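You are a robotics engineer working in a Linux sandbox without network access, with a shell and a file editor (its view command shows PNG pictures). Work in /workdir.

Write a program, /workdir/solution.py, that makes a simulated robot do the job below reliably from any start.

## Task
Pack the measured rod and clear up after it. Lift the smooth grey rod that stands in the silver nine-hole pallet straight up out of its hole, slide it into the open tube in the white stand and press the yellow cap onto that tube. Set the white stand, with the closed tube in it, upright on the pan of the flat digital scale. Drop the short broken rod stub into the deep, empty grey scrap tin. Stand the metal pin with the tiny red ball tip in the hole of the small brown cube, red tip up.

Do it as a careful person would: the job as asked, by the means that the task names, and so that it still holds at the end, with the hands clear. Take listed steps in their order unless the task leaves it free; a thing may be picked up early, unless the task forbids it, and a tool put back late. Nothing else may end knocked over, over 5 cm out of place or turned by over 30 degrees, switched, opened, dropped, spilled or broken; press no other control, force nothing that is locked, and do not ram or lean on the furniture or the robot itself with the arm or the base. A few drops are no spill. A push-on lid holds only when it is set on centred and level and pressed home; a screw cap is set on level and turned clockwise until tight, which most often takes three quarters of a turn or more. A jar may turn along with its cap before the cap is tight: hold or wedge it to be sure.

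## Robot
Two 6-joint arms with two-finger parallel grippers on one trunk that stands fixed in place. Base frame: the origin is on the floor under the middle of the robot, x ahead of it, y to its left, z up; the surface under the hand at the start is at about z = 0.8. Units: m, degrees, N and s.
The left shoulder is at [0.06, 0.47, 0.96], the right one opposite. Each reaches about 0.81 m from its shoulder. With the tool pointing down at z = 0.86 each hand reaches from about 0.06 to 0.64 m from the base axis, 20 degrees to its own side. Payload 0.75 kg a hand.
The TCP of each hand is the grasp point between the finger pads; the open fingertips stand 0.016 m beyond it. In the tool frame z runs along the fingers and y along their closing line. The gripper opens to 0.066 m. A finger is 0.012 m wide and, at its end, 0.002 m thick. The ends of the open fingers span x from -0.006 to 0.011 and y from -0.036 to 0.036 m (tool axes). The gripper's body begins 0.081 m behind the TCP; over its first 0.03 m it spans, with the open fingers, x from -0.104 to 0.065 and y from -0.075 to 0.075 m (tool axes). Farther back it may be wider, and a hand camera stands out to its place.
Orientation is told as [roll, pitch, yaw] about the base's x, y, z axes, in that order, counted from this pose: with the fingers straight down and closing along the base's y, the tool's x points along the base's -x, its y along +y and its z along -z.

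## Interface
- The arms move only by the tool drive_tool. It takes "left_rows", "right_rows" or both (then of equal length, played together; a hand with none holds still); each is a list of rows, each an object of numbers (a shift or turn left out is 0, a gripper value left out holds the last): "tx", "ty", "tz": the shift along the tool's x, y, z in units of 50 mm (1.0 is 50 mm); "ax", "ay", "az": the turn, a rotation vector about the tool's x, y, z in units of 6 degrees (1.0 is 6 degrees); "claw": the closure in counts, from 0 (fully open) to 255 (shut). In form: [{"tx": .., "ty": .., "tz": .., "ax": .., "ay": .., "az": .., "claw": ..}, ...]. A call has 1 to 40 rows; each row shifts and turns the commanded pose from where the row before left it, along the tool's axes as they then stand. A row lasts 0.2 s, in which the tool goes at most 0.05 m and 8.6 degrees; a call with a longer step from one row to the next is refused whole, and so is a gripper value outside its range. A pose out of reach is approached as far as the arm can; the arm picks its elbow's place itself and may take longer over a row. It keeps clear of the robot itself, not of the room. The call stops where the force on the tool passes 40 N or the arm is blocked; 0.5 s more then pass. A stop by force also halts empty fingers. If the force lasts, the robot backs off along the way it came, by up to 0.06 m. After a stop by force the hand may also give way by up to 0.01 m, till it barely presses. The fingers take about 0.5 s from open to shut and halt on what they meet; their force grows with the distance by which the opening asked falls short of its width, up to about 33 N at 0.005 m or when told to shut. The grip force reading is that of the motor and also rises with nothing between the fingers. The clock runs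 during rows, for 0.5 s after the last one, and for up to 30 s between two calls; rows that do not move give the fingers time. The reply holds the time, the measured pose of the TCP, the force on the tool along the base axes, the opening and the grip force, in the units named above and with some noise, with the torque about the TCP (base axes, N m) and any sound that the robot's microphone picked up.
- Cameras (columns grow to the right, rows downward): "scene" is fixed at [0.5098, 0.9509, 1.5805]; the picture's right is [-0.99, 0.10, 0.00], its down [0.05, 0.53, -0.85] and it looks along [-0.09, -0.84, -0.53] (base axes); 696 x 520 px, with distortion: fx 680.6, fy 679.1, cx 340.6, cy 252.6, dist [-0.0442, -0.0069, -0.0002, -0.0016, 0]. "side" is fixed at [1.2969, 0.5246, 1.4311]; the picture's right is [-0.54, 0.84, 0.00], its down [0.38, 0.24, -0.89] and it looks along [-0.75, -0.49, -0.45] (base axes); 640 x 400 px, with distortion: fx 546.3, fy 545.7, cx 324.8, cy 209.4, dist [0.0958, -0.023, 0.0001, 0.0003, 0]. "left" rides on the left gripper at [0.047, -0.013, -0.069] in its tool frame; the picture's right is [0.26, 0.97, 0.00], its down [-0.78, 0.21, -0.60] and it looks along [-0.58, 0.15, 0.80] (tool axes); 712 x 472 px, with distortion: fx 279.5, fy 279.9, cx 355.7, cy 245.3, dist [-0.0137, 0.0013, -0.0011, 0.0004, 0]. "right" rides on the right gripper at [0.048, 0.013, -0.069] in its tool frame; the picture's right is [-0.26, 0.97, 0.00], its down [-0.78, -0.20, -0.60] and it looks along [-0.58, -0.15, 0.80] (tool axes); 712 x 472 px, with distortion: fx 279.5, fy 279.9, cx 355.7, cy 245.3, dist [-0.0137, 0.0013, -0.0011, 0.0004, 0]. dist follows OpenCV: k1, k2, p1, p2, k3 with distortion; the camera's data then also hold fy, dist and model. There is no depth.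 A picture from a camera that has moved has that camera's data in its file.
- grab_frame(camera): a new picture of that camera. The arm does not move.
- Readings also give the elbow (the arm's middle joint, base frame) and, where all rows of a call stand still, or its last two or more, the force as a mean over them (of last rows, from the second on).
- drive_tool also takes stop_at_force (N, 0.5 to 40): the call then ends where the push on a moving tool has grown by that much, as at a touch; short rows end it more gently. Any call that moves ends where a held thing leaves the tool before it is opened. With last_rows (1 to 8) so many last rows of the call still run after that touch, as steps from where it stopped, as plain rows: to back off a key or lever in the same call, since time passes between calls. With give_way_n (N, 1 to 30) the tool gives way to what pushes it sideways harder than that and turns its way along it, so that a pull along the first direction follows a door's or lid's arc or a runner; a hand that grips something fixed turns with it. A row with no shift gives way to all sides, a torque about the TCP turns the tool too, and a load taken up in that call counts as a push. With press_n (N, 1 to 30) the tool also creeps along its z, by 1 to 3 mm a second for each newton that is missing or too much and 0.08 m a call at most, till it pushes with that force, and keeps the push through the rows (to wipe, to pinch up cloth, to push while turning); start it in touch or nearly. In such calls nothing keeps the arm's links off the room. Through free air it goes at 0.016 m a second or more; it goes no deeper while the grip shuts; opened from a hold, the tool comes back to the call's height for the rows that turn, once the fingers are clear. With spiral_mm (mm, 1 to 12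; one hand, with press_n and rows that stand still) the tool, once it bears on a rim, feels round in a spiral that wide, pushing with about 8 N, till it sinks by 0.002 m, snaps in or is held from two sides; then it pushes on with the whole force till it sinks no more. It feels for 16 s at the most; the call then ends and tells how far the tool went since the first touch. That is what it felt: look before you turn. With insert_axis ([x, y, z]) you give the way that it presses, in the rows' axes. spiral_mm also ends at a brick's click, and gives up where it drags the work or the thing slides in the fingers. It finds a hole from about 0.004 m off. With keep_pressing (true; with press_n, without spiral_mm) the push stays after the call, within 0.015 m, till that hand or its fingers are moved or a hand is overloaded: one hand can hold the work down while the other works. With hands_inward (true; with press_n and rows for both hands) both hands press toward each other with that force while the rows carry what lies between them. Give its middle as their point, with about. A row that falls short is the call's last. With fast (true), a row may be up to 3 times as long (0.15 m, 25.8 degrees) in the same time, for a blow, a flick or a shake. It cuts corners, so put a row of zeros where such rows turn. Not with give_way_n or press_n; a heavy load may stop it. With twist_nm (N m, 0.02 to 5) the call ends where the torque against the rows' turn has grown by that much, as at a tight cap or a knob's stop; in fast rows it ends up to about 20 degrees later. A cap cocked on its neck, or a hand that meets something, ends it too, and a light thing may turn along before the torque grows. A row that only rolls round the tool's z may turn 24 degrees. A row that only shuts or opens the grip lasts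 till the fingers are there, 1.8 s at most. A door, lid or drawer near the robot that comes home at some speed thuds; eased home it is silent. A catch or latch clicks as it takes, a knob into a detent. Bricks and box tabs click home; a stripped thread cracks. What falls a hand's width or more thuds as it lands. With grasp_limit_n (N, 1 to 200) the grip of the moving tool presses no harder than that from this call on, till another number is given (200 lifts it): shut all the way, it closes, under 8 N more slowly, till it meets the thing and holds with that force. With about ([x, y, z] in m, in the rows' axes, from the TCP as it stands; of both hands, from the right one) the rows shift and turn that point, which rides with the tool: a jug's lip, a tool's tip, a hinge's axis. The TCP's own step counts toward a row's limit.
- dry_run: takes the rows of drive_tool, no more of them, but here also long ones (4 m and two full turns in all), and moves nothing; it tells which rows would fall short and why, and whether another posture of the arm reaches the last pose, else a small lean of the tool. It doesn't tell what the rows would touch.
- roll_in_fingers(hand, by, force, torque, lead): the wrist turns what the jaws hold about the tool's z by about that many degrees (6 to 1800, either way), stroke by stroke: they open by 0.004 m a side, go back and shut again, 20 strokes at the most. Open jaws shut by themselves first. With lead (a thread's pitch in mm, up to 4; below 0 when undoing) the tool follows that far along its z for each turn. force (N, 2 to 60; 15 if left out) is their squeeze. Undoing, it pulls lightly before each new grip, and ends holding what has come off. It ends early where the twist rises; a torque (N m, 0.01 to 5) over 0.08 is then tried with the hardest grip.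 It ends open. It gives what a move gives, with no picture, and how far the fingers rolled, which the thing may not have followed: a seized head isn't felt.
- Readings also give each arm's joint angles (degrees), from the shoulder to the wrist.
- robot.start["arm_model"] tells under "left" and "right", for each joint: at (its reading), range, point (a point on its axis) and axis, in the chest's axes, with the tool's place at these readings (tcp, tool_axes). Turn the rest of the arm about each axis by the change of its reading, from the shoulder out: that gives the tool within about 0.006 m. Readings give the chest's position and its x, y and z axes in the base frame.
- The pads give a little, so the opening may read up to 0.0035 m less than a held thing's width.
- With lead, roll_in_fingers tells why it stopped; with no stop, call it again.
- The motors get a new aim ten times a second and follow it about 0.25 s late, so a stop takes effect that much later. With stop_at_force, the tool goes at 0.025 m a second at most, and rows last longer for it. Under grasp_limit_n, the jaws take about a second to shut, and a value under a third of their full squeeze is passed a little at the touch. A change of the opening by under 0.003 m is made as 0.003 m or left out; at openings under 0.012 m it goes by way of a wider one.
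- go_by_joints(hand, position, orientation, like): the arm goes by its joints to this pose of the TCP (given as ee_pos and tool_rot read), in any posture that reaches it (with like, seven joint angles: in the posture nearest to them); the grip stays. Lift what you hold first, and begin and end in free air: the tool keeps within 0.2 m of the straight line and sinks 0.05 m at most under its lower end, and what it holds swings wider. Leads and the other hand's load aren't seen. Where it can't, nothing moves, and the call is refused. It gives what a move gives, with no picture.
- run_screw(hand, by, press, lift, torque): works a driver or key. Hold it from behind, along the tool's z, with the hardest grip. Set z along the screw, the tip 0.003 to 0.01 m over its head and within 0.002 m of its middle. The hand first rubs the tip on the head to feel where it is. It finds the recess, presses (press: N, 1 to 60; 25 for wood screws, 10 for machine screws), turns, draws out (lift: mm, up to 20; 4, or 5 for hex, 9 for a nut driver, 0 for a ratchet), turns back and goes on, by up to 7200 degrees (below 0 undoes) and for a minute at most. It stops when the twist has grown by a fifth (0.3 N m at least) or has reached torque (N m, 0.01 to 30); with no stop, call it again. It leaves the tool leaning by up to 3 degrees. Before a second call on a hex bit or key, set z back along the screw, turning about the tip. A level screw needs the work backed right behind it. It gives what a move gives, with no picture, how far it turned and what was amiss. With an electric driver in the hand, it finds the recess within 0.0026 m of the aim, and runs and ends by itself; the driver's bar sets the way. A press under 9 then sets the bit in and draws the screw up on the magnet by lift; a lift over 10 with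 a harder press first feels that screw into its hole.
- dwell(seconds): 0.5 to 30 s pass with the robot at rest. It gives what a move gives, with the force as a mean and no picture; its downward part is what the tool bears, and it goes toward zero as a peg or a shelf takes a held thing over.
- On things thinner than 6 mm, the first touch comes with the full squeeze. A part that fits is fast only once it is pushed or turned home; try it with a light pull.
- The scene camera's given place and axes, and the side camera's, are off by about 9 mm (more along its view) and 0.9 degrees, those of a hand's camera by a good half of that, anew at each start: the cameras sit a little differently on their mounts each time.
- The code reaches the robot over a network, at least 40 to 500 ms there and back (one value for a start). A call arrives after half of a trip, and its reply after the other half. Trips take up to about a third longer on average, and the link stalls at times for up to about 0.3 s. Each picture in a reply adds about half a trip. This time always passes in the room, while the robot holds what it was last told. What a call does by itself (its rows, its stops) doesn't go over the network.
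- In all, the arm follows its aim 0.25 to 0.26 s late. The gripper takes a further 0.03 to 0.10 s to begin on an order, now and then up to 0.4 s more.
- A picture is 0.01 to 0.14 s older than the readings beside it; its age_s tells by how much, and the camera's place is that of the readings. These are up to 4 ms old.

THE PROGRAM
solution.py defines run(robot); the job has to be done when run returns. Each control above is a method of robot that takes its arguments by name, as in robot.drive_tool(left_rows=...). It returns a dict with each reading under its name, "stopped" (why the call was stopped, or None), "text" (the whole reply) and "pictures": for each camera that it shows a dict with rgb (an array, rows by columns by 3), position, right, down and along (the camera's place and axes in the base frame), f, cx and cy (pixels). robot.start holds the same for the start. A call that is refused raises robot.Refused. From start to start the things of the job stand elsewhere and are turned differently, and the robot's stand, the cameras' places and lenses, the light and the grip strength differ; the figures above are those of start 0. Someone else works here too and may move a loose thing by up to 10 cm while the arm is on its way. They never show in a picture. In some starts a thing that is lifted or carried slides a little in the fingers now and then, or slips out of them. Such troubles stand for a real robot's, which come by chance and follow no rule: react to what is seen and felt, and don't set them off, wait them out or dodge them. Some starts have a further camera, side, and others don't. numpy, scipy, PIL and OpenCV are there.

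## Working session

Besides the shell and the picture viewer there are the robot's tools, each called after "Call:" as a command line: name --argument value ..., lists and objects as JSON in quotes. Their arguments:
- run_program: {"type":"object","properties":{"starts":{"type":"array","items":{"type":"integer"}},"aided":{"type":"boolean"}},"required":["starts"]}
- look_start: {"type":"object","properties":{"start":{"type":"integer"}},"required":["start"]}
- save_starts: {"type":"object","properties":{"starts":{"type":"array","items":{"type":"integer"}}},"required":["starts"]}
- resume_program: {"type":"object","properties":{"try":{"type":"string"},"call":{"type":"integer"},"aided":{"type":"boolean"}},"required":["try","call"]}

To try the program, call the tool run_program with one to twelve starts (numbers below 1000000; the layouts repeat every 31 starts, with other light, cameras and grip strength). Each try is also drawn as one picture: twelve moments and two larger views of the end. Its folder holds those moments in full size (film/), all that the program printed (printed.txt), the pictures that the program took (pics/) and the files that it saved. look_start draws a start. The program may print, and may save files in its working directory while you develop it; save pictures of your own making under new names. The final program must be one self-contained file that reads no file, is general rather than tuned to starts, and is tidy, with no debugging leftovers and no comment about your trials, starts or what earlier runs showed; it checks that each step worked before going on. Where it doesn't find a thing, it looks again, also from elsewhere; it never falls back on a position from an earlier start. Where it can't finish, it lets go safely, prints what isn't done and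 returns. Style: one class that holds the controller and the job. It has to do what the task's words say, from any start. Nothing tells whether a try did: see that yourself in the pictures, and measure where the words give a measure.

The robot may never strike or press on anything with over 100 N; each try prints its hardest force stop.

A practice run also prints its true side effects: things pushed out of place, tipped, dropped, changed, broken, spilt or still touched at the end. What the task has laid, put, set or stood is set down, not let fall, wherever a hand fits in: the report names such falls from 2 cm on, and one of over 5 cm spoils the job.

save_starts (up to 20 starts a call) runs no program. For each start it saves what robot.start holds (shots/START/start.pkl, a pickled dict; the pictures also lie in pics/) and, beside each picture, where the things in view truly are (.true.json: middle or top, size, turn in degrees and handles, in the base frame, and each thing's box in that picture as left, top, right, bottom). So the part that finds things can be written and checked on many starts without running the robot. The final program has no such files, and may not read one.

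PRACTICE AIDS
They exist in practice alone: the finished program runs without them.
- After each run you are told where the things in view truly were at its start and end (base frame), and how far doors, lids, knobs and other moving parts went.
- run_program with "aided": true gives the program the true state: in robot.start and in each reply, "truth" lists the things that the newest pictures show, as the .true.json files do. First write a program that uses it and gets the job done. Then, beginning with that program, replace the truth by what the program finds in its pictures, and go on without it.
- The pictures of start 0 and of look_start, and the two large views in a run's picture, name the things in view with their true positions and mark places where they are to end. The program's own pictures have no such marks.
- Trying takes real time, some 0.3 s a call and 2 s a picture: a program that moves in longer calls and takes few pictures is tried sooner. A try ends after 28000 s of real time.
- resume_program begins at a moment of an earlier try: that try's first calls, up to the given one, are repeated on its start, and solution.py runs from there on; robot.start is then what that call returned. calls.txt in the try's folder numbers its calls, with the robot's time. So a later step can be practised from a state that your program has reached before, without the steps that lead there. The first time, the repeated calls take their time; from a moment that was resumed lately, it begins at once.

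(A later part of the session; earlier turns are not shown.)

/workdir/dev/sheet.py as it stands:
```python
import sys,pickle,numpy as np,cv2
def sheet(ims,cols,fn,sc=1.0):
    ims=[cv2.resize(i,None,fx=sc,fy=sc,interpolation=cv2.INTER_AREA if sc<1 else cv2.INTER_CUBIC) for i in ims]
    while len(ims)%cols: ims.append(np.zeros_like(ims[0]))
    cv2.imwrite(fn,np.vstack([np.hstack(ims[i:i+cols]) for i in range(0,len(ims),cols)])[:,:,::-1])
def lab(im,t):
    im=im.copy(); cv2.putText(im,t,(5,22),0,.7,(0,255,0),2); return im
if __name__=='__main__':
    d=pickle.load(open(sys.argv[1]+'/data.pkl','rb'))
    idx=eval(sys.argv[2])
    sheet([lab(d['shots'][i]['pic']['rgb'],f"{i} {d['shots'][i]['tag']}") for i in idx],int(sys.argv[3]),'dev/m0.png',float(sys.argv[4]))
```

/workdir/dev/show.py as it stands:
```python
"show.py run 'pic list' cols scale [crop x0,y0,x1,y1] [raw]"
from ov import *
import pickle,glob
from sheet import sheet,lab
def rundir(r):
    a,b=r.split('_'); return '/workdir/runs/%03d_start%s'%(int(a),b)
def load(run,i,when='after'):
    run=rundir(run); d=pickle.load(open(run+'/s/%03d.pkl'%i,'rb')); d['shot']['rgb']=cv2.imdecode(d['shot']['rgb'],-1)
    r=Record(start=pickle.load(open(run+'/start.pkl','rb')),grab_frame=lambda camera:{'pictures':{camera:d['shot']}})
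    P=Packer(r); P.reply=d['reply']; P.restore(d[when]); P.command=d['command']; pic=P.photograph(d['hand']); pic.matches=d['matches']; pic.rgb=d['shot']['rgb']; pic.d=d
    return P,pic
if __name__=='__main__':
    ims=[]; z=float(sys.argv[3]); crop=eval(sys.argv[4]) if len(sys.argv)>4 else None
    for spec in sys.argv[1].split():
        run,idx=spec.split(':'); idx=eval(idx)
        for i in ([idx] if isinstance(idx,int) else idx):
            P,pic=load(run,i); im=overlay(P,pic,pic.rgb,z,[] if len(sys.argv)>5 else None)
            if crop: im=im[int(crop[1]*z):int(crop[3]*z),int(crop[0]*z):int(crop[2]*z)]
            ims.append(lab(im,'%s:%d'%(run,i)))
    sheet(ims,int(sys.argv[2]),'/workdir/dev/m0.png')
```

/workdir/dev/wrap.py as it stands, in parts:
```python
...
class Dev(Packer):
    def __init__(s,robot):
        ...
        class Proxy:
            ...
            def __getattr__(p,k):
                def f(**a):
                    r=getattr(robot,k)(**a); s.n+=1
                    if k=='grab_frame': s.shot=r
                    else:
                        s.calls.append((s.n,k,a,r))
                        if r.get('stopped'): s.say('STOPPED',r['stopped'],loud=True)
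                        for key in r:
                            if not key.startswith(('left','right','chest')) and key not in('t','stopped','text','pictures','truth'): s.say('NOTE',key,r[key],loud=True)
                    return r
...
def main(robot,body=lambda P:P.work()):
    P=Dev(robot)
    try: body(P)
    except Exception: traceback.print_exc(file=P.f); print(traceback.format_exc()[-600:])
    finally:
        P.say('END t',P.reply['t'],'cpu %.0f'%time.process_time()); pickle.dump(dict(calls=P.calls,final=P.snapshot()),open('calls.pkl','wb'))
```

```bash
cd /workdir; sed -i 's/print(traceback.format_exc()\[-600:\])/print(traceback.format_exc()[-150:])/' dev/wrap.py; sed -n '/> pack_rod/,/> weigh/p' runs/010_start0/log.txt | grep -v "STATE\|< rise\|< steer\|None" | sed 's/^ *//; s/  */ /g' | cut -c1-170
```

```text
39 > pack_rod
39 > plan rod 36
39 > pick right rod 36 26
40 . l 15 [288.1 430.3 270.7] lag [-1.3 0.1 2.7] gap 66.0 Fz 7 
41 . r 14 [516.8 -230.4 172.6] lag [0.3 3.2 -6.1] gap 36.0 Fz 5 
42 PIC 19 r pallet 0.91 scale 0.93 stand 0.95 tube 0.84 rod 0.85 
42 > steer right
43 . r 1 [518.0 -227.6 158.5] lag [0.0 2.3 -6.2] gap 36.0 Fz 6 miss [1.0 -0.2 3.4] rot [0.0 -0.4 0.0] 
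44 . r 2 [517.8 -227.4 140.4] lag [-1.1 0.6 -5.7] gap 36.0 Fz 6 
45 PIC 20 r pallet 0.93 scale 0.94 stand 0.93 tube 0.87 rod 0.89 
45 > sink right 4 2
46 . r 1 [517.9 -227.7 136.7] lag [-0.3 0.6 -5.6] gap 36.0 Fz 5 miss [1.0 -0.0 0.2] rot [0.0 -0.6 0.1] 
46 < sink -0.2 
46 > steer right 1.2
47 . r 0 [517.9 -227.7 136.5] lag [-0.3 0.6 -5.4] gap 9.2 Fz 6 
48 PIC 21 r pallet 0.92 scale 0.88 stand 0.95 tube 0.87 rod 0.90 | rod in hand [36.7 -0.2 85.8] ax [23.9 0.1]
48 > rise right 26 9
49 . r 3 [517.4 -228.3 140.4] lag [1.9 2.1 16.9] gap 9.2 Fz -10 
50 . r 4 [517.4 -228.1 146.7] lag [2.3 2.4 20.2] gap 9.2 Fz -10 
51 . r 4 [517.6 -228.2 155.0] lag [1.6 2.5 20.8] gap 9.2 Fz -11 
52 . r 4 [517.7 -227.9 164.7] lag [1.0 2.3 20.3] gap 9.2 Fz -9 
52 > insert right rod tube 73.2 0.6
53 . r 17 [550.1 -101.3 208.6] lag [-2.2 -0.2 23.3] gap 9.0 Fz 6 
54 PIC 22 r scale 0.94 stand 1.00 tin 0.74 tube 0.94 rod 0.83 | rod in hand [35.5 0.1 86.6] ax [23.4 -0.2]
54 > steer right 3
55 . r 2 [552.0 -104.2 199.9] lag [-3.4 0.9 24.1] gap 9.0 Fz 5 miss [-0.9 1.9 2.0] rot [0.1 -0.4 -0.0] 
56 PIC 23 r scale 1.00 stand 0.99 tube 0.96 rod 0.86 | rod in hand [36.0 -0.0 86.2] ax [23.4 0.0]
56 > sink right 3 1.2
57 . r 1 [550.7 -102.9 201.0] lag [-2.5 1.3 23.2] gap 9.0 Fz -8 miss [0.7 0.8 -9.1] rot [0.1 -0.3 0.1] 
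58 . r 1 [550.9 -102.5 201.8] lag [-2.2 1.6 19.4] gap 9.0 Fz -1 miss [0.2 0.2 -9.9] rot [0.1 -0.1 0.1] 
59 . r 1 [552.1 -101.6 202.6] lag [-3.2 0.8 15.6] gap 9.0 Fz 3 miss [-1.5 -1.2 -10.7] rot [0.1 0.3 0.1] 
59 < sink 10.7 
60 PIC 24 r scale 1.00 stand 0.99 tube 0.96 rod 0.93 | rod in hand [35.9 -0.0 86.0] ax [23.2 0.1]
60 > sink right 2 0.6
61 . r 1 [550.8 -102.2 195.2] lag [-3.1 0.4 23.0] gap 9.0 Fz 6 miss [0.4 -0.1 -12.4] rot [0.2 0.0 0.4] 
62 . r 1 [550.6 -102.3 192.9] lag [-2.6 0.4 23.3] gap 9.0 Fz 5 miss [0.8 0.2 -10.1] rot [0.2 -0.1 0.4] 
63 . r 1 [550.5 -102.3 193.1] lag [-1.8 0.5 23.1] gap 9.0 Fz 5 miss [0.9 0.2 -10.3] rot [0.2 -0.1 0.4] 
64 . r 1 [550.4 -102.4 193.4] lag [-1.1 0.8 22.8] gap 9.0 Fz 4 miss [0.9 0.2 -10.6] rot [0.2 0.0 0.5] 
65 . r 1 [550.6 -102.4 193.8] lag [-0.6 0.9 22.4] gap 9.0 Fz -7 miss [0.6 0.2 -11.0] rot [0.2 0.0 0.4] 
66 . r 1 [550.4 -102.5 194.3] lag [0.2 1.1 19.9] gap 9.0 Fz -3 miss [0.7 0.1 -11.5] rot [0.2 0.1 0.5] 
67 . r 1 [551.0 -102.2 195.4] lag [0.1 1.0 18.7] gap 9.0 Fz -7 miss [-0.0 -0.3 -12.7] rot [0.2 0.2 0.4] 
68 . r 1 [551.5 -101.8 196.0] lag [-0.3 0.3 16.1] gap 9.0 Fz 1 miss [-0.9 -1.0 -13.3] rot [0.2 0.5 0.5] 
69 . r 1 [551.7 -101.7 195.8] lag [-1.2 -0.5 16.3] gap 9.0 Fz 6 miss [-1.2 -1.2 -13.1] rot [0.2 0.6 0.4] 
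70 . r 1 [551.3 -102.0 194.2] lag [-1.8 -1.2 17.9] gap 9.0 Fz 5 miss [-0.5 -0.7 -11.5] rot [0.2 0.4 0.5] 
71 . r 1 [551.2 -102.4 192.8] lag [-2.1 -1.3 19.3] gap 9.0 Fz 3 miss [-0.3 -0.2 -10.1] rot [0.2 0.3 0.5] 
72 . r 1 [549.9 -103.5 187.6] lag [-1.1 -0.3 22.5] gap 9.0 Fz 5 miss [1.3 1.3 -4.9] rot [0.2 0.0 0.4] 
73 . r 1 [550.4 -103.0 189.2] lag [-0.5 0.2 20.9] gap 9.0 Fz -8 miss [0.7 0.6 -6.5] rot [0.2 0.2 0.4] 
74 . r 1 [550.8 -102.4 192.7] lag [-0.4 0.0 17.4] gap 9.0 Fz -9 miss [-0.3 -0.5 -10.0] rot [0.2 0.6 0.4] 
75 . r 1 [551.3 -102.7 191.5] lag [-1.0 -0.0 16.6] gap 9.0 Fz 6 miss [-0.6 -0.1 -8.7] rot [0.2 0.5 0.4] 
76 . r 1 [551.0 -102.8 190.1] lag [-1.2 0.0 18.0] gap 9.0 Fz 4 miss [-0.3 0.0 -7.3] rot [0.2 0.5 0.4] 
77 . r 1 [550.9 -102.9 188.0] lag [-1.5 0.1 18.1] gap 9.0 Fz 4 miss [-0.2 0.3 -5.2] rot [0.2 0.4 0.4] 
78 . r 1 [550.7 -102.6 185.4] lag [-1.4 0.1 18.7] gap 9.0 Fz 4 miss [0.0 -0.0 -2.6] rot [0.2 0.4 0.4] 
79 . r 1 [551.0 -102.8 184.0] lag [-1.6 0.2 18.1] gap 9.0 Fz 5 miss [-0.3 0.1 -1.2] rot [0.2 0.5 0.5] 
80 . r 1 [551.0 -102.7 184.1] lag [-1.9 0.2 16.8] gap 9.0 Fz 3 miss [-0.4 -0.0 -1.3] rot [0.2 0.5 0.5] 
81 . r 1 [550.5 -103.2 180.5] lag [-1.6 0.7 19.1] gap 9.0 Fz 4 miss [0.3 0.8 2.3] rot [0.1 0.3 0.5] 
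81 < sink -2.3 
82 PIC 25 r scale 0.93 stand 1.00 tube 0.90 rod 0.94 | rod in hand [34.4 0.1 86.6] ax [21.6 0.1]
82 < insert -2.3 
82 > sink right 8 2
83 . r 1 [548.8 -104.4 167.0] lag [-0.7 1.5 24.6] gap 9.0 Fz 3 miss [1.1 1.0 -52.3] rot [0.3 1.6 0.6] 
84 . r 1 [549.7 -103.6 163.8] lag [-0.8 1.5 19.8] gap 9.0 Fz 2 miss [-0.2 -0.0 -49.1] rot [0.4 2.0 0.7] 
85 . r 1 [549.0 -103.9 155.0] lag [-0.3 1.8 20.6] gap 9.0 Fz 1 miss [0.7 0.4 -40.3] rot [0.4 1.8 0.7] 
86 . r 1 [549.6 -103.9 150.8] lag [-0.3 2.1 16.8] gap 9.0 Fz 2 miss [-0.3 0.1 -36.1] rot [0.4 2.2 0.7] 
87 . r 1 [549.4 -103.8 144.6] lag [-0.4 2.2 14.9] gap 9.0 Fz 1 miss [-0.2 -0.1 -30.0] rot [0.4 2.4 0.7] 
88 . r 1 [548.6 -104.2 137.4] lag [0.3 2.5 14.1] gap 9.0 Fz -1 miss [0.6 0.3 -22.8] rot [0.4 2.4 0.7] 
89 . r 1 [549.5 -103.5 134.9] lag [-0.1 2.0 8.5] gap 9.0 Fz 3 miss [-0.7 -0.8 -20.3] rot [0.3 2.9 0.6] 
90 . r 1 [548.8 -104.1 126.9] lag [-0.0 2.1 8.5] gap 9.0 Fz 2 miss [-0.1 -0.2 -12.3] rot [0.3 3.0 0.6] 
91 . r 1 [548.7 -103.8 122.5] lag [0.0 1.6 5.0] gap 9.0 Fz 2 miss [-0.3 -0.6 -7.8] rot [0.3 3.2 0.7] 
92 . r 1 [547.9 -104.0 116.7] lag [0.6 1.4 2.9] gap 9.0 Fz 2 miss [0.4 -0.5 -2.0] rot [0.3 3.4 0.9] 
93 . r 1 [547.9 -103.9 116.5] lag [0.9 0.9 1.1] gap 9.0 Fz 2 miss [0.4 -0.6 -1.8] rot [0.3 3.4 0.9] 
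94 . r 1 [547.6 -104.2 113.3] lag [1.6 0.7 2.3] gap 9.0 Fz 3 miss [0.7 -0.4 1.3] rot [0.4 3.5 1.0] 
94 < sink -1.3 
95 PIC 26 r scale 0.85 stand 1.00 tube 0.94 | rod in hand [34.4 0.1 86.5] ax [21.6 0.1]
96 . r 0 [548.1 -104.5 113.5] lag [1.0 0.9 2.3] gap 34.0 Fz 4 
97 . r 3 [546.9 -105.4 144.2] lag [2.3 1.7 24.7] gap 34.0 Fz -8 
98 PIC 27 r scale 0.91 stand 0.98 tube 0.94 
98 > cap_tube
98 > plan cap 50
98 > pick right cap 50 5
99 . r 24 [422.4 -82.0 59.2] lag [-2.0 0.2 -8.3] gap 49.9 Fz 6 
100 PIC 28 r stand 0.94 cube 1.00 cap 0.99 tube 0.90 stub 0.93 
100 > steer right
101 . r 2 [422.1 -81.1 45.5] lag [-2.2 0.9 -7.3] gap 49.9 Fz 5 miss [-0.1 0.8 1.0] rot [-0.3 -0.1 0.0] 
102 . r 2 [422.1 -79.4 28.1] lag [-2.6 -0.4 -5.0] gap 49.9 Fz 4 
103 PIC 29 r stand 0.91 cube 1.00 cap 0.98 tube 0.82 stub 0.93 
103 > sink right 4 2
104 . r 1 [421.5 -80.4 25.0] lag [-2.3 -0.1 -5.1] gap 49.9 Fz 5 miss [0.1 0.1 -0.2] rot [-0.0 -0.1 -1.0] 
104 < sink 0.2 
104 > steer right 1.2
105 . r 1 [421.8 -81.1 24.2] lag [-2.6 0.8 -4.3] gap 49.9 Fz 4 miss [-0.2 0.9 0.6] rot [-0.3 0.3 0.4] 
106 . r 0 [422.0 -81.0 23.7] lag [-2.8 0.7 -3.8] gap 23.4 Fz 7 
107 PIC 30 r stand 0.89 cube 1.00 cap 1.00 tube 0.83 stub 0.89 | cap in hand [6.2 0.1 23.0] ax [15.4 0.0]
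107 > rise right 5 9
108 . r 3 [421.2 -81.9 27.7] lag [0.5 4.9 17.8] gap 22.9 Fz -8 
109 . r 4 [420.9 -81.2 38.6] lag [0.9 4.4 15.4] gap 22.9 Fz -5 
109 > insert right cap tube 25 0.8
110 . r 24 [550.2 -103.5 156.9] lag [0.2 0.2 21.5] gap 22.9 Fz 5 
111 PIC 31 r scale 0.94 stand 1.00 cap 1.00 tube 0.88 | cap in hand [6.6 0.1 22.8] ax [15.8 0.2]
111 > steer right 3
112 . r 1 [550.6 -103.1 148.0] lag [-0.1 -0.0 21.3] gap 22.9 Fz 5 miss [-0.4 -0.1 -0.1] rot [0.0 -0.1 0.0] 
113 PIC 32 r scale 0.92 stand 0.99 cap 1.00 tube 0.90 | cap in hand [6.6 0.1 22.9] ax [16.3 0.3]
113 > sink right 3 1.6
114 . r 1 [550.7 -103.2 145.1] lag [-0.6 -0.2 20.9] gap 22.9 Fz 4 miss [-0.6 -0.3 -7.0] rot [-0.2 -0.5 -0.3] 
115 . r 1 [550.4 -103.6 142.1] lag [-0.7 0.0 20.9] gap 22.9 Fz 3 miss [-0.3 0.2 -4.0] rot [-0.3 -0.6 -0.4] 
116 . r 1 [550.3 -103.6 138.6] lag [-0.8 0.2 21.4] gap 22.9 Fz 4 miss [-0.1 0.2 -0.5] rot [-0.2 -0.6 -0.4] 
116 < sink 0.5 
117 PIC 33 r scale 0.95 stand 0.99 cap 1.00 tube 0.88 | cap in hand [6.7 0.1 22.8] ax [16.8 0.3]
117 > sink right 2 0.8
118 . r 1 [550.0 -103.6 136.2] lag [-0.6 0.4 22.0] gap 22.9 Fz 4 miss [0.1 0.3 -7.2] rot [-0.5 -1.1 -1.1] 
119 . r 1 [550.3 -103.3 136.1] lag [-0.8 0.3 20.1] gap 22.9 Fz 4 miss [-0.2 -0.1 -7.1] rot [-0.6 -0.9 -1.0] 
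120 . r 1 [550.0 -103.7 132.6] lag [-0.7 0.7 21.6] gap 22.9 Fz 3 miss [0.1 0.4 -3.6] rot [-0.6 -1.0 -1.0] 
121 . r 1 [550.3 -103.4 132.9] lag [-0.9 0.7 19.3] gap 22.9 Fz 3 miss [-0.2 0.0 -3.8] rot [-0.6 -0.8 -0.9] 
122 . r 1 [549.8 -103.5 129.5] lag [-0.5 0.8 20.7] gap 22.9 Fz 3 miss [0.3 0.2 -0.5] rot [-0.6 -1.0 -0.9] 
122 < sink 0.5 
123 PIC 34 r scale 0.92 stand 0.99 cap 1.00 tube 0.88 | cap in hand [6.9 0.0 22.9] ax [18.3 0.4]
123 < insert 0.5 
123 > sink right 3 0.6
124 . r 1 [549.6 -103.7 126.7] lag [-0.3 1.1 20.5] gap 22.9 Fz 2 miss [0.3 0.4 -22.5] rot [-0.5 -2.5 -0.6] 
125 . r 1 [550.0 -102.7 126.4] lag [-0.4 0.5 17.7] gap 22.9 Fz 3 miss [-0.2 -0.7 -22.3] rot [-0.4 -2.2 -0.5] 
126 . r 1 [550.0 -102.7 126.7] lag [-0.5 -0.1 17.5] gap 22.9 Fz 1 miss [-0.2 -0.7 -22.5] rot [-0.5 -2.2 -0.4] 
127 . r 1 [549.5 -103.3 125.4] lag [-0.2 -0.0 18.7] gap 22.9 Fz 4 miss [0.3 -0.1 -21.3] rot [-0.4 -2.3 -0.5] 
128 . r 1 [548.6 -103.8 120.2] lag [1.0 0.4 20.9] gap 22.9 Fz 2 miss [1.3 0.5 -16.1] rot [-0.4 -2.5 -0.3] 
129 . r 1 [548.9 -103.5 121.2] lag [1.7 0.5 19.9] gap 22.9 Fz -7 miss [1.0 0.2 -17.1] rot [-0.4 -2.4 -0.3] 
130 . r 1 [550.0 -102.6 125.6] lag [1.5 -0.2 15.5] gap 22.9 Fz -8 miss [-0.2 -0.9 -21.5] rot [-0.5 -2.0 -0.3] 
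131 . r 1 [550.0 -102.8 126.2] lag [1.3 -0.7 14.9] gap 22.9 Fz -6 miss [-0.3 -0.7 -22.1] rot [-0.5 -1.9 -0.3] 
132 . r 1 [549.0 -103.6 120.4] lag [2.1 -0.5 17.7] gap 22.9 Fz 1 miss [0.8 0.3 -16.3] rot [-0.4 -2.3 -0.1] 
133 . r 1 [549.2 -103.7 120.7] lag [2.6 -0.1 17.4] gap 22.9 Fz -3 miss [0.7 0.4 -16.6] rot [-0.5 -2.3 -0.2] 
134 . r 1 [549.8 -103.2 122.4] lag [2.5 -0.4 15.7] gap 22.9 Fz -7 miss [-0.1 -0.2 -18.3] rot [-0.5 -2.0 -0.1] 
135 . r 1 [550.3 -103.2 120.8] lag [1.9 -0.5 14.3] gap 22.9 Fz 3 miss [-0.7 -0.3 -16.7] rot [-0.5 -1.8 -0.1] 
136 . r 1 [550.3 -103.3 120.9] lag [1.4 -0.6 14.2] gap 22.9 Fz 3 miss [-0.7 -0.2 -16.8] rot [-0.5 -1.8 -0.1] 
137 . r 1 [549.9 -104.0 118.3] lag [1.2 -0.1 16.8] gap 22.9 Fz 3 miss [-0.2 0.6 -14.2] rot [-0.5 -2.0 -0.1] 
138 . r 1 [549.9 -104.1 118.4] lag [1.0 0.5 16.7] gap 22.9 Fz 0 miss [-0.2 0.7 -14.3] rot [-0.5 -2.0 -0.1] 
139 . r 1 [550.2 -103.9 118.2] lag [0.6 0.8 13.9] gap 22.9 Fz 3 miss [-0.6 0.4 -14.1] rot [-0.5 -1.8 -0.1] 
140 . r 1 [550.3 -103.8 118.2] lag [0.0 1.1 13.9] gap 22.9 Fz 4 miss [-0.7 0.3 -14.1] rot [-0.5 -1.7 -0.1] 
141 . r 1 [550.0 -103.9 118.2] lag [-0.2 1.4 13.9] gap 22.9 Fz 5 miss [-0.4 0.4 -14.1] rot [-0.5 -1.8 -0.1] 
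142 . r 1 [550.4 -103.4 117.9] lag [-0.9 1.3 11.2] gap 22.9 Fz 5 miss [-0.9 -0.2 -13.8] rot [-0.6 -1.4 -0.1] 
143 . r 1 [550.0 -103.6 117.9] lag [-1.2 1.3 11.2] gap 22.9 Fz 6 miss [-0.5 0.0 -13.8] rot [-0.6 -1.4 -0.1] 
144 . r 1 [550.4 -103.1 117.8] lag [-2.0 0.9 8.3] gap 22.9 Fz 6 miss [-1.0 -0.5 -13.7] rot [-0.7 -1.1 -0.1] 
145 . r 1 [549.5 -103.3 118.0] lag [-1.9 0.7 8.1] gap 22.9 Fz 4 miss [-0.1 -0.3 -13.9] rot [-0.6 -1.2 -0.1] 
146 . r 1 [549.5 -103.2 117.9] lag [-1.9 0.4 5.2] gap 22.9 Fz 6 miss [-0.2 -0.4 -13.8] rot [-0.8 -0.9 -0.2] 
147 . r 1 [549.7 -103.1 117.8] lag [-2.2 -0.0 2.3] gap 22.9 Fz 9 miss [-0.5 -0.7 -13.7] rot [-0.9 -0.5 -0.1] 
148 . r 1 [549.5 -103.1 117.8] lag [-2.3 -0.5 2.3] gap 22.9 Fz 7 miss [-0.3 -0.7 -13.7] rot [-0.9 -0.5 -0.1] 
149 . r 1 [549.0 -103.4 117.8] lag [-2.1 -0.8 2.3] gap 22.9 Fz 7 miss [0.2 -0.4 -13.7] rot [-0.8 -0.5 -0.0] 
150 . r 1 [549.3 -103.2 117.7] lag [-2.1 -1.2 -0.6] gap 22.9 Fz 9 miss [-0.2 -0.6 -13.5] rot [-0.9 -0.2 0.1] 
151 . r 1 [549.2 -103.2 117.7] lag [-2.2 -1.7 -0.6] gap 22.9 Fz 9 miss [-0.1 -0.6 -13.5] rot [-0.9 -0.2 0.1] 
152 . r 1 [549.1 -103.2 117.7] lag [-2.1 -2.3 -0.6] gap 22.9 Fz 7 miss [0.0 -0.6 -13.5] rot [-0.9 -0.2 0.1] 
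153 . r 1 [549.0 -103.3 117.7] lag [-2.0 -2.7 -0.6] gap 22.9 Fz 9 miss [0.1 -0.5 -13.5] rot [-0.9 -0.2 0.1] 
154 . r 1 [548.9 -103.4 117.6] lag [-1.8 -3.0 -3.5] gap 22.9 Fz 10 miss [0.1 -0.5 -13.4] rot [-0.8 -0.0 0.3] 
155 . r 1 [548.9 -104.2 117.6] lag [-1.7 -2.6 -6.5] gap 22.9 Fz 12 miss [-0.0 0.2 -13.4] rot [-0.9 0.4 0.3] 
156 . r 1 [549.3 -104.1 117.6] lag [-2.1 -2.5 -9.5] gap 22.9 Fz 10 miss [-0.4 0.0 -13.4] rot [-0.9 0.5 0.3] 
157 . r 1 [550.1 -103.5 117.3] lag [-3.2 -3.0 -12.2] gap 22.9 Fz 14 miss [-1.4 -0.6 -13.1] rot [-1.1 1.1 0.3] 
158 . r 1 [549.1 -104.0 117.4] lag [-3.3 -3.0 -12.3] gap 22.9 Fz 14 miss [-0.4 -0.2 -13.2] rot [-1.0 1.1 0.3] 
159 . r 1 [548.7 -104.2 117.3] lag [-3.2 -2.9 -15.2] gap 22.9 Fz 15 miss [-0.1 -0.0 -13.1] rot [-1.1 1.3 0.3] 
160 . r 1 [549.1 -104.0 117.1] lag [-3.7 -3.1 -18.1] gap 22.9 Fz 16 miss [-0.7 -0.3 -12.9] rot [-1.2 1.7 0.3] 
161 . r 1 [549.1 -104.0 117.2] lag [-4.2 -3.4 -18.2] gap 22.9 Fz 15 miss [-0.7 -0.3 -13.0] rot [-1.2 1.7 0.3] 
162 . r 1 [548.5 -104.4 117.2] lag [-4.1 -3.3 -18.2] gap 22.9 Fz 15 miss [-0.0 0.1 -13.0] rot [-1.2 1.7 0.3] 
163 . r 1 [548.9 -104.1 117.0] lag [-4.5 -3.5 -21.1] gap 22.9 Fz 17 miss [-0.5 -0.3 -12.9] rot [-1.2 1.9 0.3] 
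164 . r 1 [548.9 -104.0 116.8] lag [-5.0 -3.8 -23.9] gap 22.9 Fz 20 miss [-0.7 -0.5 -12.7] rot [-1.3 2.3 0.5] 
164 < sink 12.7 
165 PIC 35 r scale 0.88 stand 0.99 cap 1.00 tube 0.88 | cap in hand [6.9 0.1 22.7] ax [17.6 0.5]
166 . r 0 [544.0 -107.7 99.7] lag [-0.6 -0.4 -6.5] gap 49.9 Fz 4 
167 . r 3 [544.6 -106.7 132.0] lag [1.1 -0.1 22.0] gap 49.9 Fz -8 
168 PIC 36 r scale 0.90 stand 0.99 cap 0.83!17 tube 0.92 
168 > weigh_stand
```

```bash
cd /workdir && cat > dev/lg <<'E'
#!/bin/bash
# lg 10_22 from to [grep -v pattern]
d=$(printf "/workdir/runs/%03d_start%s" ${1%_*} ${1#*_})
awk -v a=$2 -v b=$3 '$1>=a && $1<=b' $d/log.txt | grep -v "STATE\|< rise\|< steer\|None${4:+\\|$4}" | sed 's/^ *//; s/  */ /g' | cut -c1-${W:-200}
E
chmod +x dev/lg; dev/lg 10_22 40 66 | cut -c1-140; echo; dev/lg 10_13 44 58| cut -c1-140; grep -h "STOP\|NOTE" runs/010*/log.txt
```

```text
40 PIC 18 l pallet 0.35 scale 0.91 stand 0.88 cube 0.73 tin 0.97 cap 1.00 tube 0.48 rod 0.96 pin 0.79 stub 0.81 
40 > pack_rod
40 > plan rod 36
40 > pick right rod 36 26
41 . l 20 [287.2 431.4 274.1] lag [0.5 0.2 5.6] gap 65.9 Fz -8 
42 . r 12 [469.2 -261.7 172.3] lag [-2.6 -0.2 -5.5] gap 35.9 Fz 6 
43 PIC 19 r pallet 0.93 scale 0.88 stand 0.95 tube 0.87 rod 0.89 
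43 > steer right
44 . r 1 [466.5 -259.6 161.0] lag [-0.9 -0.9 -5.7] gap 35.9 Fz 6 miss [1.1 -1.6 0.6] rot [0.2 -0.2 -0.2] 
45 . r 2 [467.2 -259.6 142.4] lag [-0.7 -3.1 -6.0] gap 35.9 Fz 6 
46 PIC 20 r pallet 0.94 scale 0.96 stand 0.92 rod 0.87 
46 > sink right 4 2
47 . r 1 [468.6 -262.0 138.9] lag [-1.6 -2.0 -6.7] gap 35.9 Fz 6 miss [-0.8 0.9 -2.1] rot [0.1 -0.1 -0.2] 
48 . r 1 [469.1 -261.7 137.1] lag [-2.7 -1.6 -7.0] gap 35.9 Fz 7 miss [-1.3 0.5 -0.3] rot [0.1 -0.1 -0.3] 
48 < sink 0.3 
48 > steer right 1.2
49 . r 1 [467.4 -262.3 134.5] lag [-2.2 -0.5 -4.7] gap 35.9 Fz 5 miss [0.4 1.1 2.3] rot [0.1 -0.3 -0.3] 
50 . r 1 [467.1 -261.9 134.2] lag [-1.6 0.1 -2.4] gap 35.9 Fz -0 miss [0.7 0.7 2.6] rot [0.1 -0.4 -0.2] 
51 . r 1 [466.0 -261.9 134.1] lag [0.1 0.8 0.0] gap 35.9 Fz -3 miss [1.8 0.7 2.7] rot [0.2 -0.6 -0.3] 
52 . r 1 [467.0 -260.9 137.1] lag [0.8 0.5 -0.6] gap 35.9 Fz -4 miss [0.8 -0.2 -0.4] rot [0.2 -0.6 -0.3] 
53 . r 0 [467.2 -260.8 137.3] lag [0.6 0.4 -0.8] gap 9.2 Fz -0 
54 PIC 21 r pallet 0.94 scale 0.73 stand 0.91 rod 0.85 | rod in hand [22.6 -0.3 90.9] ax [14.3 0.2]
54 > rise right 26 9
55 . r 3 [468.2 -260.7 142.7] lag [0.7 0.9 14.8] gap 9.2 Fz -10 
56 . r 4 [468.0 -260.7 152.1] lag [0.2 1.0 15.2] gap 9.2 Fz -10 
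57 . r 4 [467.5 -259.8 162.4] lag [0.3 0.2 16.1] gap 9.2 Fz -10 
58 . r 4 [467.8 -260.0 173.0] lag [0.4 -0.4 16.3] gap 9.2 Fz -10 
58 > insert right rod tube 73.2 0.6
59 . r 17 [499.4 -133.4 211.9] lag [-3.6 -2.3 18.9] gap 9.2 Fz 5 
60 PIC 22 r pallet 0.92 scale 0.99 stand 1.00 tube 0.71 rod 0.89 | rod in hand [23.0 -0.5 91.6] ax [15.2 0.2]
60 > steer right 3
61 . r 1 [497.1 -135.9 202.5] lag [-3.8 -1.8 19.0] gap 9.2 Fz 4 miss [-0.5 0.6 0.3] rot [0.1 0.1 -0.2] 
62 PIC 23 r pallet 0.90 scale 0.99 stand 1.00 tube 0.84 rod 0.86 | rod in hand [22.9 -0.6 92.9] ax [15.2 0.3]
62 > sink right 3 1.2
63 . r 1 [495.5 -136.1 200.5] lag [-3.0 -1.1 18.0] gap 9.2 Fz 5 miss [0.6 0.8 -6.5] rot [-0.0 0.1 -0.6] 
64 . r 1 [495.9 -135.1 199.6] lag [-2.9 -1.5 15.9] gap 9.2 Fz 3 miss [-0.3 -0.5 -5.6] rot [0.2 0.4 -0.6] 
65 . r 1 [495.0 -135.5 194.6] lag [-2.3 -1.5 17.9] gap 9.2 Fz 4 miss [0.9 0.3 -0.6] rot [-0.0 0.2 -0.6] 
65 < sink 0.6 
66 PIC 24 r pallet 0.90 scale 1.00 stand 1.00 tube 0.85 rod 0.85 | rod in hand [22.8 -0.5 93.2] ax [15.0 0.2]
66 > sink right 2 0.6

44 . r 1 [521.5 -380.3 159.9] lag [-1.0 0.7 -4.5] gap 36.0 Fz 6 miss [0.4 -0.6 1.9] rot [0.2 -0.1 0.1] 
45 . r 2 [522.3 -380.2 141.2] lag [-1.9 -0.1 -4.0] gap 36.0 Fz 6 
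46 PIC 20 r pallet 0.96 stand 0.94 tube 0.92 rod 0.87 
46 > sink right 4 2
47 . r 1 [522.2 -380.3 136.4] lag [-1.8 -0.6 -3.3] gap 36.0 Fz 7 miss [0.2 -0.6 0.2] rot [0.0 -0.2 0.3] 
47 < sink -0.2 
47 > steer right 1.2
48 . r 0 [522.2 -380.6 136.2] lag [-1.8 -0.3 -3.1] gap 9.0 Fz 7 
49 PIC 21 r pallet 0.95 stand 0.90 tube 0.90 rod 0.73 | rod in hand [24.2 -0.0 89.6] ax [15.0 0.1]
49 > rise right 26 9
50 . r 3 [521.9 -380.1 141.2] lag [2.1 -0.1 15.0] gap 9.0 Fz -8 
51 . r 4 [522.4 -380.6 145.5] lag [1.6 -0.2 20.4] gap 9.0 Fz -11 
52 . r 4 [521.9 -381.1 156.1] lag [1.6 0.4 19.5] gap 9.0 Fz -10 
53 STOPPED stopped in row 5 (right hand): the held thing left the tool; the commanded pose is now the measured one
53 NOTE stopped in row 5 (right hand) the held thing left the tool; the commanded pose is now the measured one
53 . r 4 [521.6 -380.0 168.2] lag [0.0 0.0 0.0] gap 0.0 Fz -2 
53 > insert right rod tube 73.2 0.6
54 . r 14 [553.1 -253.6 217.8] lag [-2.9 -0.5 11.7] gap 0.0 Fz 8 
55 PIC 22 r pallet 0.86 scale 1.00 stand 1.00 tube 0.73 rod 0.15 | rod in hand [24.1 -0.0 89.6] ax [15.0 0.1]
55 > steer right 3
56 . r 2 [552.4 -252.8 201.1] lag [-2.7 -1.1 11.9] gap 0.0 Fz 6 miss [-0.6 -0.1 0.2] rot [-0.2 0.3 0.2] 
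57 PIC 23 r pallet 0.81 scale 1.00 stand 1.00 tube 0.76 rod 0.22 | rod in hand [24.2 -0.0 89.7] ax [15.0 0.1]
57 > sink right 3 1.2
58 . r 1 [551.5 -253.4 197.9] lag [-2.3 -0.6 12.2] gap 0.0 Fz 6 miss [0.3 0.5 -6.6] rot [-0.3 0.3 0.1] 
188  STOPPED stopped in row 20 (right hand): the force on the tool passed its limit at 40 N (the readings are from after the stop); the commanded pose is now the measured one
188  NOTE stops so far 1, the hardest at 40 N
188  NOTE stopped in row 20 (right hand) the force on the tool passed its limit at 40 N (the readings are from after the stop); the commanded pose is now the measured one
190   NOTE stops so far 1, the hardest at 40 N
191   NOTE stops so far 1, the hardest at 40 N
192   NOTE stops so far 1, the hardest at 40 N
193   NOTE stops so far 1, the hardest at 40 N
195  NOTE stops so far 1, the hardest at 40 N
196  NOTE stops so far 1, the hardest at 40 N
 53    STOPPED stopped in row 5 (right hand): the held thing left the tool; the commanded pose is now the measured one
 53    NOTE stopped in row 5 (right hand) the held thing left the tool; the commanded pose is now the measured one
```

```bash
cd /workdir && sed -i "s/if not key.startswith(('left','right','chest'))/if not key.startswith(('left','right','chest','stop'))/" dev/wrap.py; dev/lg 10_22 66 92 | cut -c1-125; dev/lg 10_0 168 200 | cut -c1-150; cd dev; python3 show.py "10_22:21,25 10_13:21 10_0:21,25,27,34,35,36" 3 1.4 150,0,510,340
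```

```text
66 PIC 24 r pallet 0.90 scale 1.00 stand 1.00 tube 0.85 rod 0.85 | rod in hand [22.8 -0.5 93.2] ax [15.0 0.2]
66 > sink right 2 0.6
67 . r 1 [495.2 -135.6 194.9] lag [-1.8 -1.2 17.6] gap 9.2 Fz -4 miss [0.7 0.3 -9.7] rot [-0.1 0.4 -1.2] 
68 . r 1 [495.3 -135.4 195.4] lag [-1.3 -1.1 17.1] gap 9.2 Fz -3 miss [0.4 -0.0 -10.2] rot [-0.0 0.5 -1.2] 
69 . r 1 [495.3 -135.3 195.7] lag [-1.1 -1.3 14.8] gap 9.2 Fz -3 miss [0.3 -0.1 -10.5] rot [-0.0 0.5 -1.2] 
70 . r 1 [496.3 -134.5 195.4] lag [-1.8 -2.2 13.1] gap 9.2 Fz 5 miss [-1.1 -1.4 -10.2] rot [0.3 0.8 -1.2] 
71 . r 1 [495.4 -135.3 192.6] lag [-1.9 -2.4 15.9] gap 9.2 Fz 4 miss [0.0 -0.2 -7.4] rot [0.1 0.6 -1.1] 
72 . r 1 [495.1 -135.5 188.7] lag [-1.6 -2.4 17.8] gap 9.2 Fz 4 miss [0.5 0.1 -3.5] rot [-0.0 0.5 -1.1] 
73 . r 1 [495.2 -135.4 188.4] lag [-1.3 -2.5 16.1] gap 9.2 Fz 2 miss [0.2 -0.2 -3.2] rot [0.1 0.6 -1.1] 
74 . r 1 [495.5 -135.2 187.7] lag [-1.4 -2.8 14.8] gap 9.2 Fz 4 miss [-0.2 -0.5 -2.5] rot [0.2 0.7 -1.1] 
75 . r 1 [495.9 -135.0 187.7] lag [-2.0 -3.5 12.8] gap 9.2 Fz 5 miss [-0.8 -0.9 -2.5] rot [0.3 0.8 -1.1] 
76 . r 1 [495.2 -135.7 187.6] lag [-2.0 -3.5 12.9] gap 9.2 Fz 5 miss [-0.1 -0.2 -2.4] rot [0.3 0.8 -1.0] 
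77 . r 1 [494.9 -136.0 187.6] lag [-1.7 -3.4 10.9] gap 9.2 Fz 5 miss [-0.1 -0.2 -2.4] rot [0.5 1.0 -1.1] 
78 . r 1 [494.8 -136.2 187.6] lag [-1.8 -3.3 8.9] gap 9.2 Fz 7 miss [-0.4 -0.1 -2.4] rot [0.6 1.2 -1.0] 
78 < sink 2.4 
79 PIC 25 r pallet 0.92 scale 0.99 stand 1.00 tube 0.77 rod 0.89 | rod in hand [20.4 -0.8 94.5] ax [13.4 0.3]
79 < insert 2.4 
80 PIC 26 r pallet 0.92 scale 1.00 stand 1.00 tube 0.79 rod 0.89 | rod in hand [20.3 -0.8 94.8] ax [13.1 0.4]
81 . r 0 [494.6 -136.8 187.2] lag [-1.7 -2.7 9.3] gap 34.3 Fz 4 
82 . r 3 [495.3 -135.9 231.9] lag [-0.6 -1.2 1.4] gap 34.3 Fz -8 
83 PIC 27 r pallet 0.91 scale 1.00 stand 1.00 tube 0.77 
83 > cap_tube
83 > plan cap 50
83 > pick right cap 50 5
84 . r 16 [370.9 -113.9 57.2] lag [-3.4 -3.1 -5.4] gap 50.2 Fz 5 
85 PIC 28 r stand 0.97 cube 1.00 cap 0.99 tube 0.83 
85 > steer right
86 . r 1 [368.4 -117.2 43.2] lag [-3.5 -1.6 -5.6] gap 50.2 Fz 4 miss [0.5 2.3 3.2] rot [-0.7 -0.0 -0.3] 
87 . r 1 [367.6 -117.0 42.6] lag [-2.2 0.3 -2.2] gap 50.2 Fz 1 miss [1.3 2.1 3.8] rot [-0.8 -0.0 -0.2] 
88 . r 1 [368.2 -113.6 43.8] lag [0.9 2.0 10.7] gap 50.2 Fz -4 miss [0.7 -1.3 2.6] rot [-0.1 -0.1 0.2] 
89 . r 2 [370.5 -113.9 30.3] lag [-2.7 -3.7 -5.2] gap 50.2 Fz 6 
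90 PIC 29 r stand 0.88 cube 0.98 cap 0.98 tube 0.85 
90 > sink right 4 2
91 . r 1 [369.4 -116.3 27.6] lag [-3.3 -2.0 -2.9] gap 50.2 Fz 5 miss [-1.0 1.6 -3.0] rot [-0.3 0.1 0.4] 
92 . r 1 [369.6 -115.9 26.5] lag [-4.3 -1.2 -4.9] gap 50.2 Fz 5 miss [-1.2 1.1 -2.0] rot [-0.2 0.2 0.2] 
168 PIC 36 r scale 0.90 stand 0.99 cap 0.83!17 tube 0.92 
168 > weigh_stand
168 > plan stand 60
168 > pick right stand 60 20
169 . r 25 [524.1 -101.6 68.8] lag [-1.6 -0.4 -7.0] gap 59.8 Fz 5 
170 PIC 37 r scale 1.00 stand 0.98 cap 0.00!66 tube 0.89!14 
170 > steer right
171 . r 1 [522.4 -100.4 57.5] lag [-0.3 -1.6 -7.9] gap 59.8 Fz 6 miss [1.9 -1.1 0.7] rot [0.3 0.1 0.3] 
172 . r 2 [523.1 -100.2 36.6] lag [0.9 -2.7 -6.3] gap 59.8 Fz 5 
173 PIC 38 r stand 0.62 cap 0.00!98 tube 0.96 
173 > sink right 4 2
174 . r 1 [524.2 -101.4 36.6] lag [0.9 -2.7 -6.0] gap 59.8 Fz 4 miss [0.4 -0.3 -6.2] rot [0.1 0.2 -0.1] 
175 . r 1 [524.6 -101.4 32.5] lag [0.9 -2.9 -5.9] gap 59.8 Fz 6 miss [0.0 -0.3 -2.1] rot [0.2 0.2 0.1] 
176 . r 1 [525.0 -102.0 31.9] lag [0.4 -2.5 -7.4] gap 59.8 Fz 6 miss [-0.4 0.3 -1.5] rot [0.3 0.3 0.0] 
177 . r 1 [524.6 -103.0 27.9] lag [0.5 -1.2 -4.8] gap 59.8 Fz 6 miss [-0.0 1.4 2.5] rot [0.0 0.1 0.1] 
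177 < sink -2.5 
177 > steer right 1.2
178 . r 1 [524.4 -103.0 27.6] lag [0.6 0.0 -2.3] gap 59.8 Fz 2 miss [0.2 1.4 2.8] rot [0.0 0.1 0.1] 
179 . r 1 [524.0 -103.0 27.3] lag [1.1 1.2 0.6] gap 59.8 Fz 1 miss [0.6 1.3 3.1] rot [0.0 -0.2 0.2] 
180 . r 1 [524.6 -102.3 29.1] lag [1.0 1.7 1.6] gap 59.8 Fz 1 miss [-0.0 0.7 1.3] rot [-0.1 -0.3 0.3] 
181 . r 0 [524.7 -101.9 29.4] lag [0.9 1.3 1.3] gap 39.8 Fz 2 
182 PIC 39 r stand 0.64 cap 0.00!42 tube 0.97 | stand in hand [1.8 0.2 39.8] ax [44.8 -0.3]
182 > rise right 20 9
183 . r 3 [523.3 -102.9 30.6] lag [3.8 4.1 24.1] gap 39.8 Fz -12 
184 . r 4 [522.7 -102.9 34.7] lag [4.9 4.2 27.7] gap 39.8 Fz -12 
185 . r 4 [523.5 -103.1 40.5] lag [6.1 5.5 31.8] gap 39.8 Fz -14 
186 . r 4 [524.5 -101.8 48.8] lag [5.4 5.0 32.0] gap 39.8 Fz -14 
187 . r 4 [524.8 -102.5 56.6] lag [3.9 5.0 32.0] gap 39.8 Fz -13 
188 STOPPED stopped in row 20 (right hand): the force on the tool passed its limit at 40 N (the readings are from after the stop); the commanded pose 
188 NOTE stops so far 1, the hardest at 40 N
188 NOTE stopped in row 20 (right hand) the force on the tool passed its limit at 40 N (the readings are from after the stop); the commanded pose is n
188 . r 22 [566.1 21.4 123.8] lag [0.0 0.0 0.0] gap 39.8 Fz -7 
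189 PIC 40 r stand 0.61 cap 0.00!52 tube 1.00 | stand in hand [1.7 0.2 39.8] ax [44.4 -0.3]
189 > steer right
190 NOTE stops so far 1, the hardest at 40 N
190 . r 6 [570.4 24.0 60.0] lag [-3.0 -1.1 -7.7] gap 39.8 Fz 2 miss [-1.8 0.2 1.4] rot [-0.3 -0.0 -0.2] 
190 > sink right 4 3
191 NOTE stops so far 1, the hardest at 40 N
191 . r 1 [569.2 23.6 54.6] lag [-3.3 -0.3 -6.3] gap 39.8 Fz 2 miss [-0.6 0.7 -12.2] rot [-0.1 -0.1 0.1] 
192 NOTE stops so far 1, the hardest at 40 N
192 . r 1 [569.3 24.1 54.2] lag [-3.9 -0.3 -9.9] gap 39.8 Fz 2 miss [-0.8 0.1 -11.9] rot [-0.1 0.1 0.1] 
193 NOTE stops so far 1, the hardest at 40 N
193 . r 1 [570.0 25.1 52.5] lag [-5.3 -1.1 -12.2] gap 39.8 Fz 3 miss [-1.7 -1.0 -10.4] rot [-0.1 0.6 0.1] 
193 < sink 10.4 
194 PIC 41 r scale 1.00 stand 0.50!23 cap 0.15 tube 0.88!24 | stand in hand [1.7 0.2 40.0] ax [44.6 -0.3]
195 NOTE stops so far 1, the hardest at 40 N
195 . r 0 [569.4 25.5 52.2] lag [-4.8 -1.5 -12.0] gap 65.8 Fz 3 
196 NOTE stops so far 1, the hardest at 40 N
196 . r 8 [543.5 11.8 138.9] lag [-3.3 -0.9 11.9] gap 65.8 Fz -3 
197 PIC 42 r scale 1.00 stand 0.83 cap 0.26 tube 0.88 
197 > scrap_stub
197 > plan stub 32
197 END t 336.9 cpu 13Traceback (most recent call last):
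  File "/workdir/dev/show.py", line 17, in <module>
    P,pic=load(run,i); im=overlay(P,pic,pic.rgb,z,[] if len(sys.argv)>5 else None)
                          ~~~~~~~^^^^^^^^^^^^^^^^^^^^^^^^^^^^^^^^^^^^^^^^^^^^^^^^^
  File "/workdir/dev/ov.py", line 8, in overlay
    k=in_sight(pic,X,P.blockers(pic,n)); q=getattr(pic,'matches',{}).get(n)
                     ~~~~~~~~~~^^^^^^^
TypeError: Packer.blockers() missing 1 required positional argument: 'bench'
```

View /workdir/dev/m0.png

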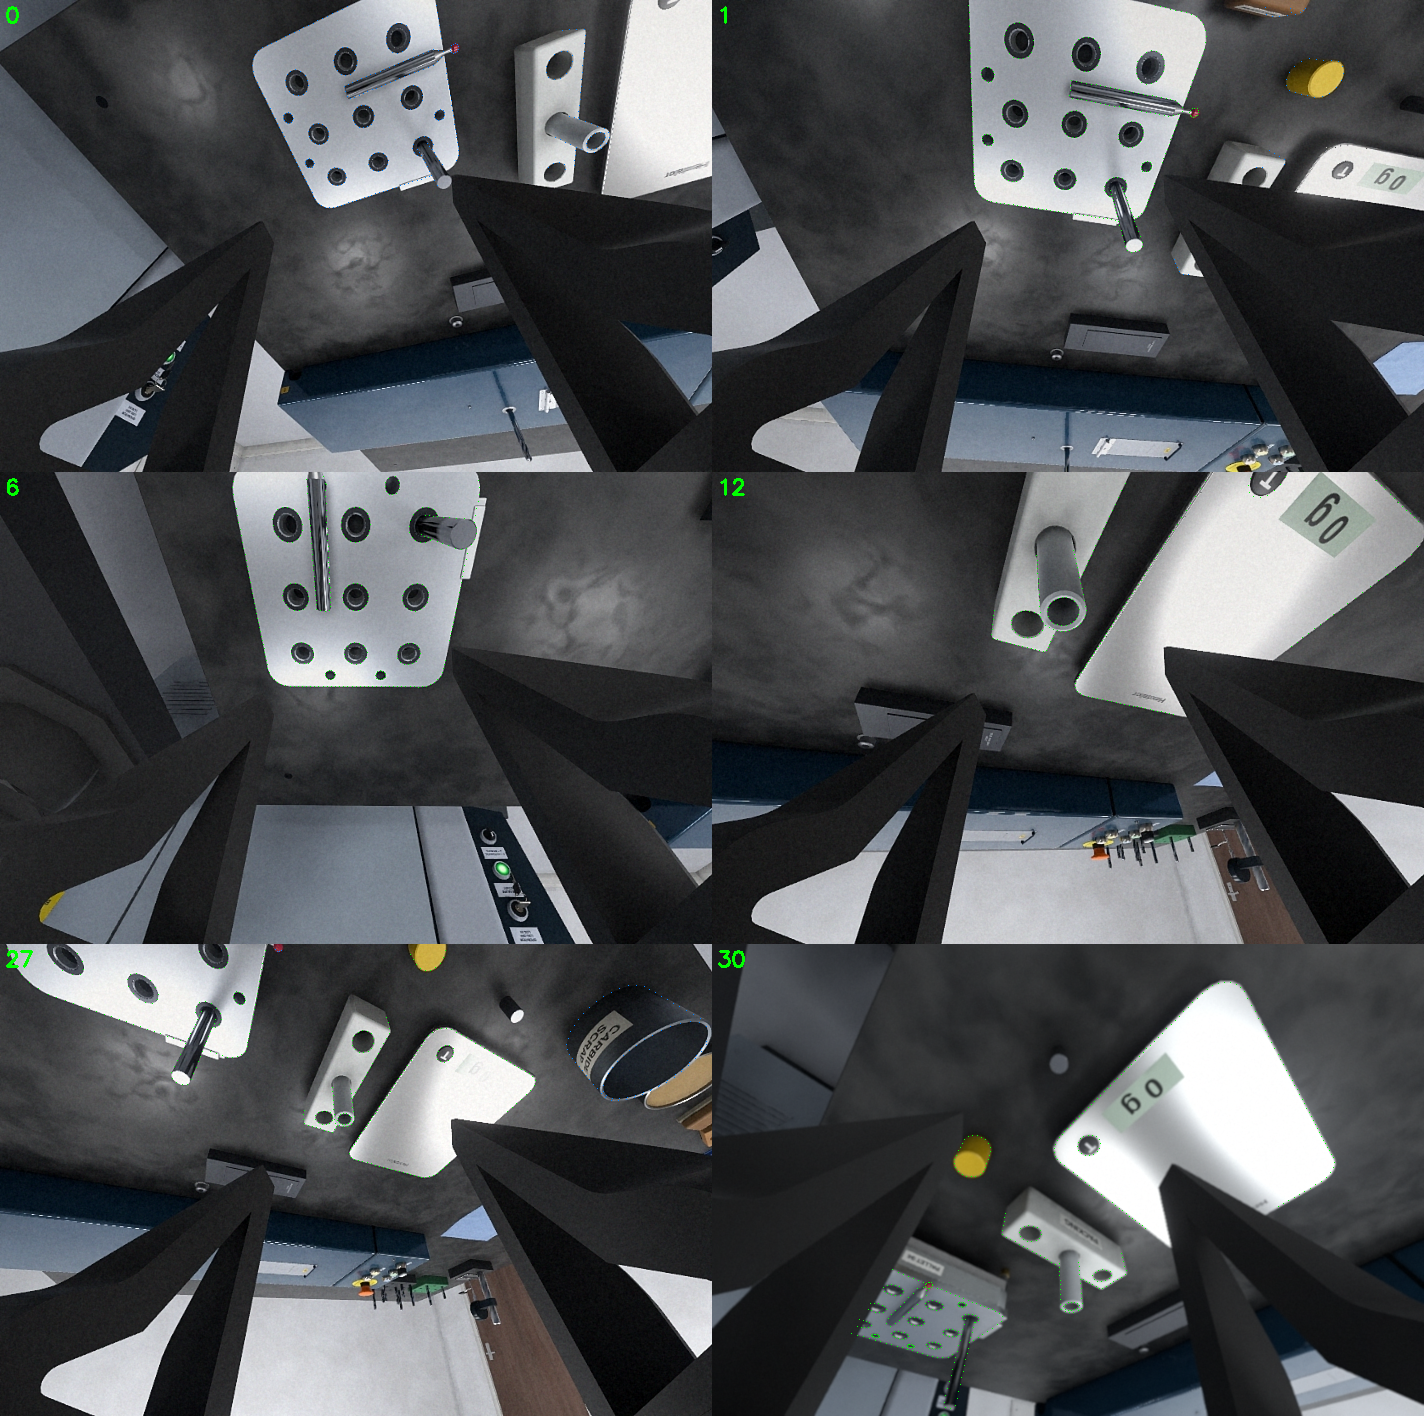

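```bash
cd /workdir/dev && sed -i "s/P.blockers(pic,n))/P.blockers(pic,n,invert(P.pose(pic.hand+' camera'))))/" ov.py && sed -i "s/^if __name__=='__main__':/if __name__=='__main__':\n    import os; os.system('rm -f \/workdir\/dev\/m0.png')/" show.py && python3 show.py "10_22:21,25 10_13:21 10_0:21,25,27,34,35,36" 3 1.4 150,0,510,340
```

```text
(no output)
```

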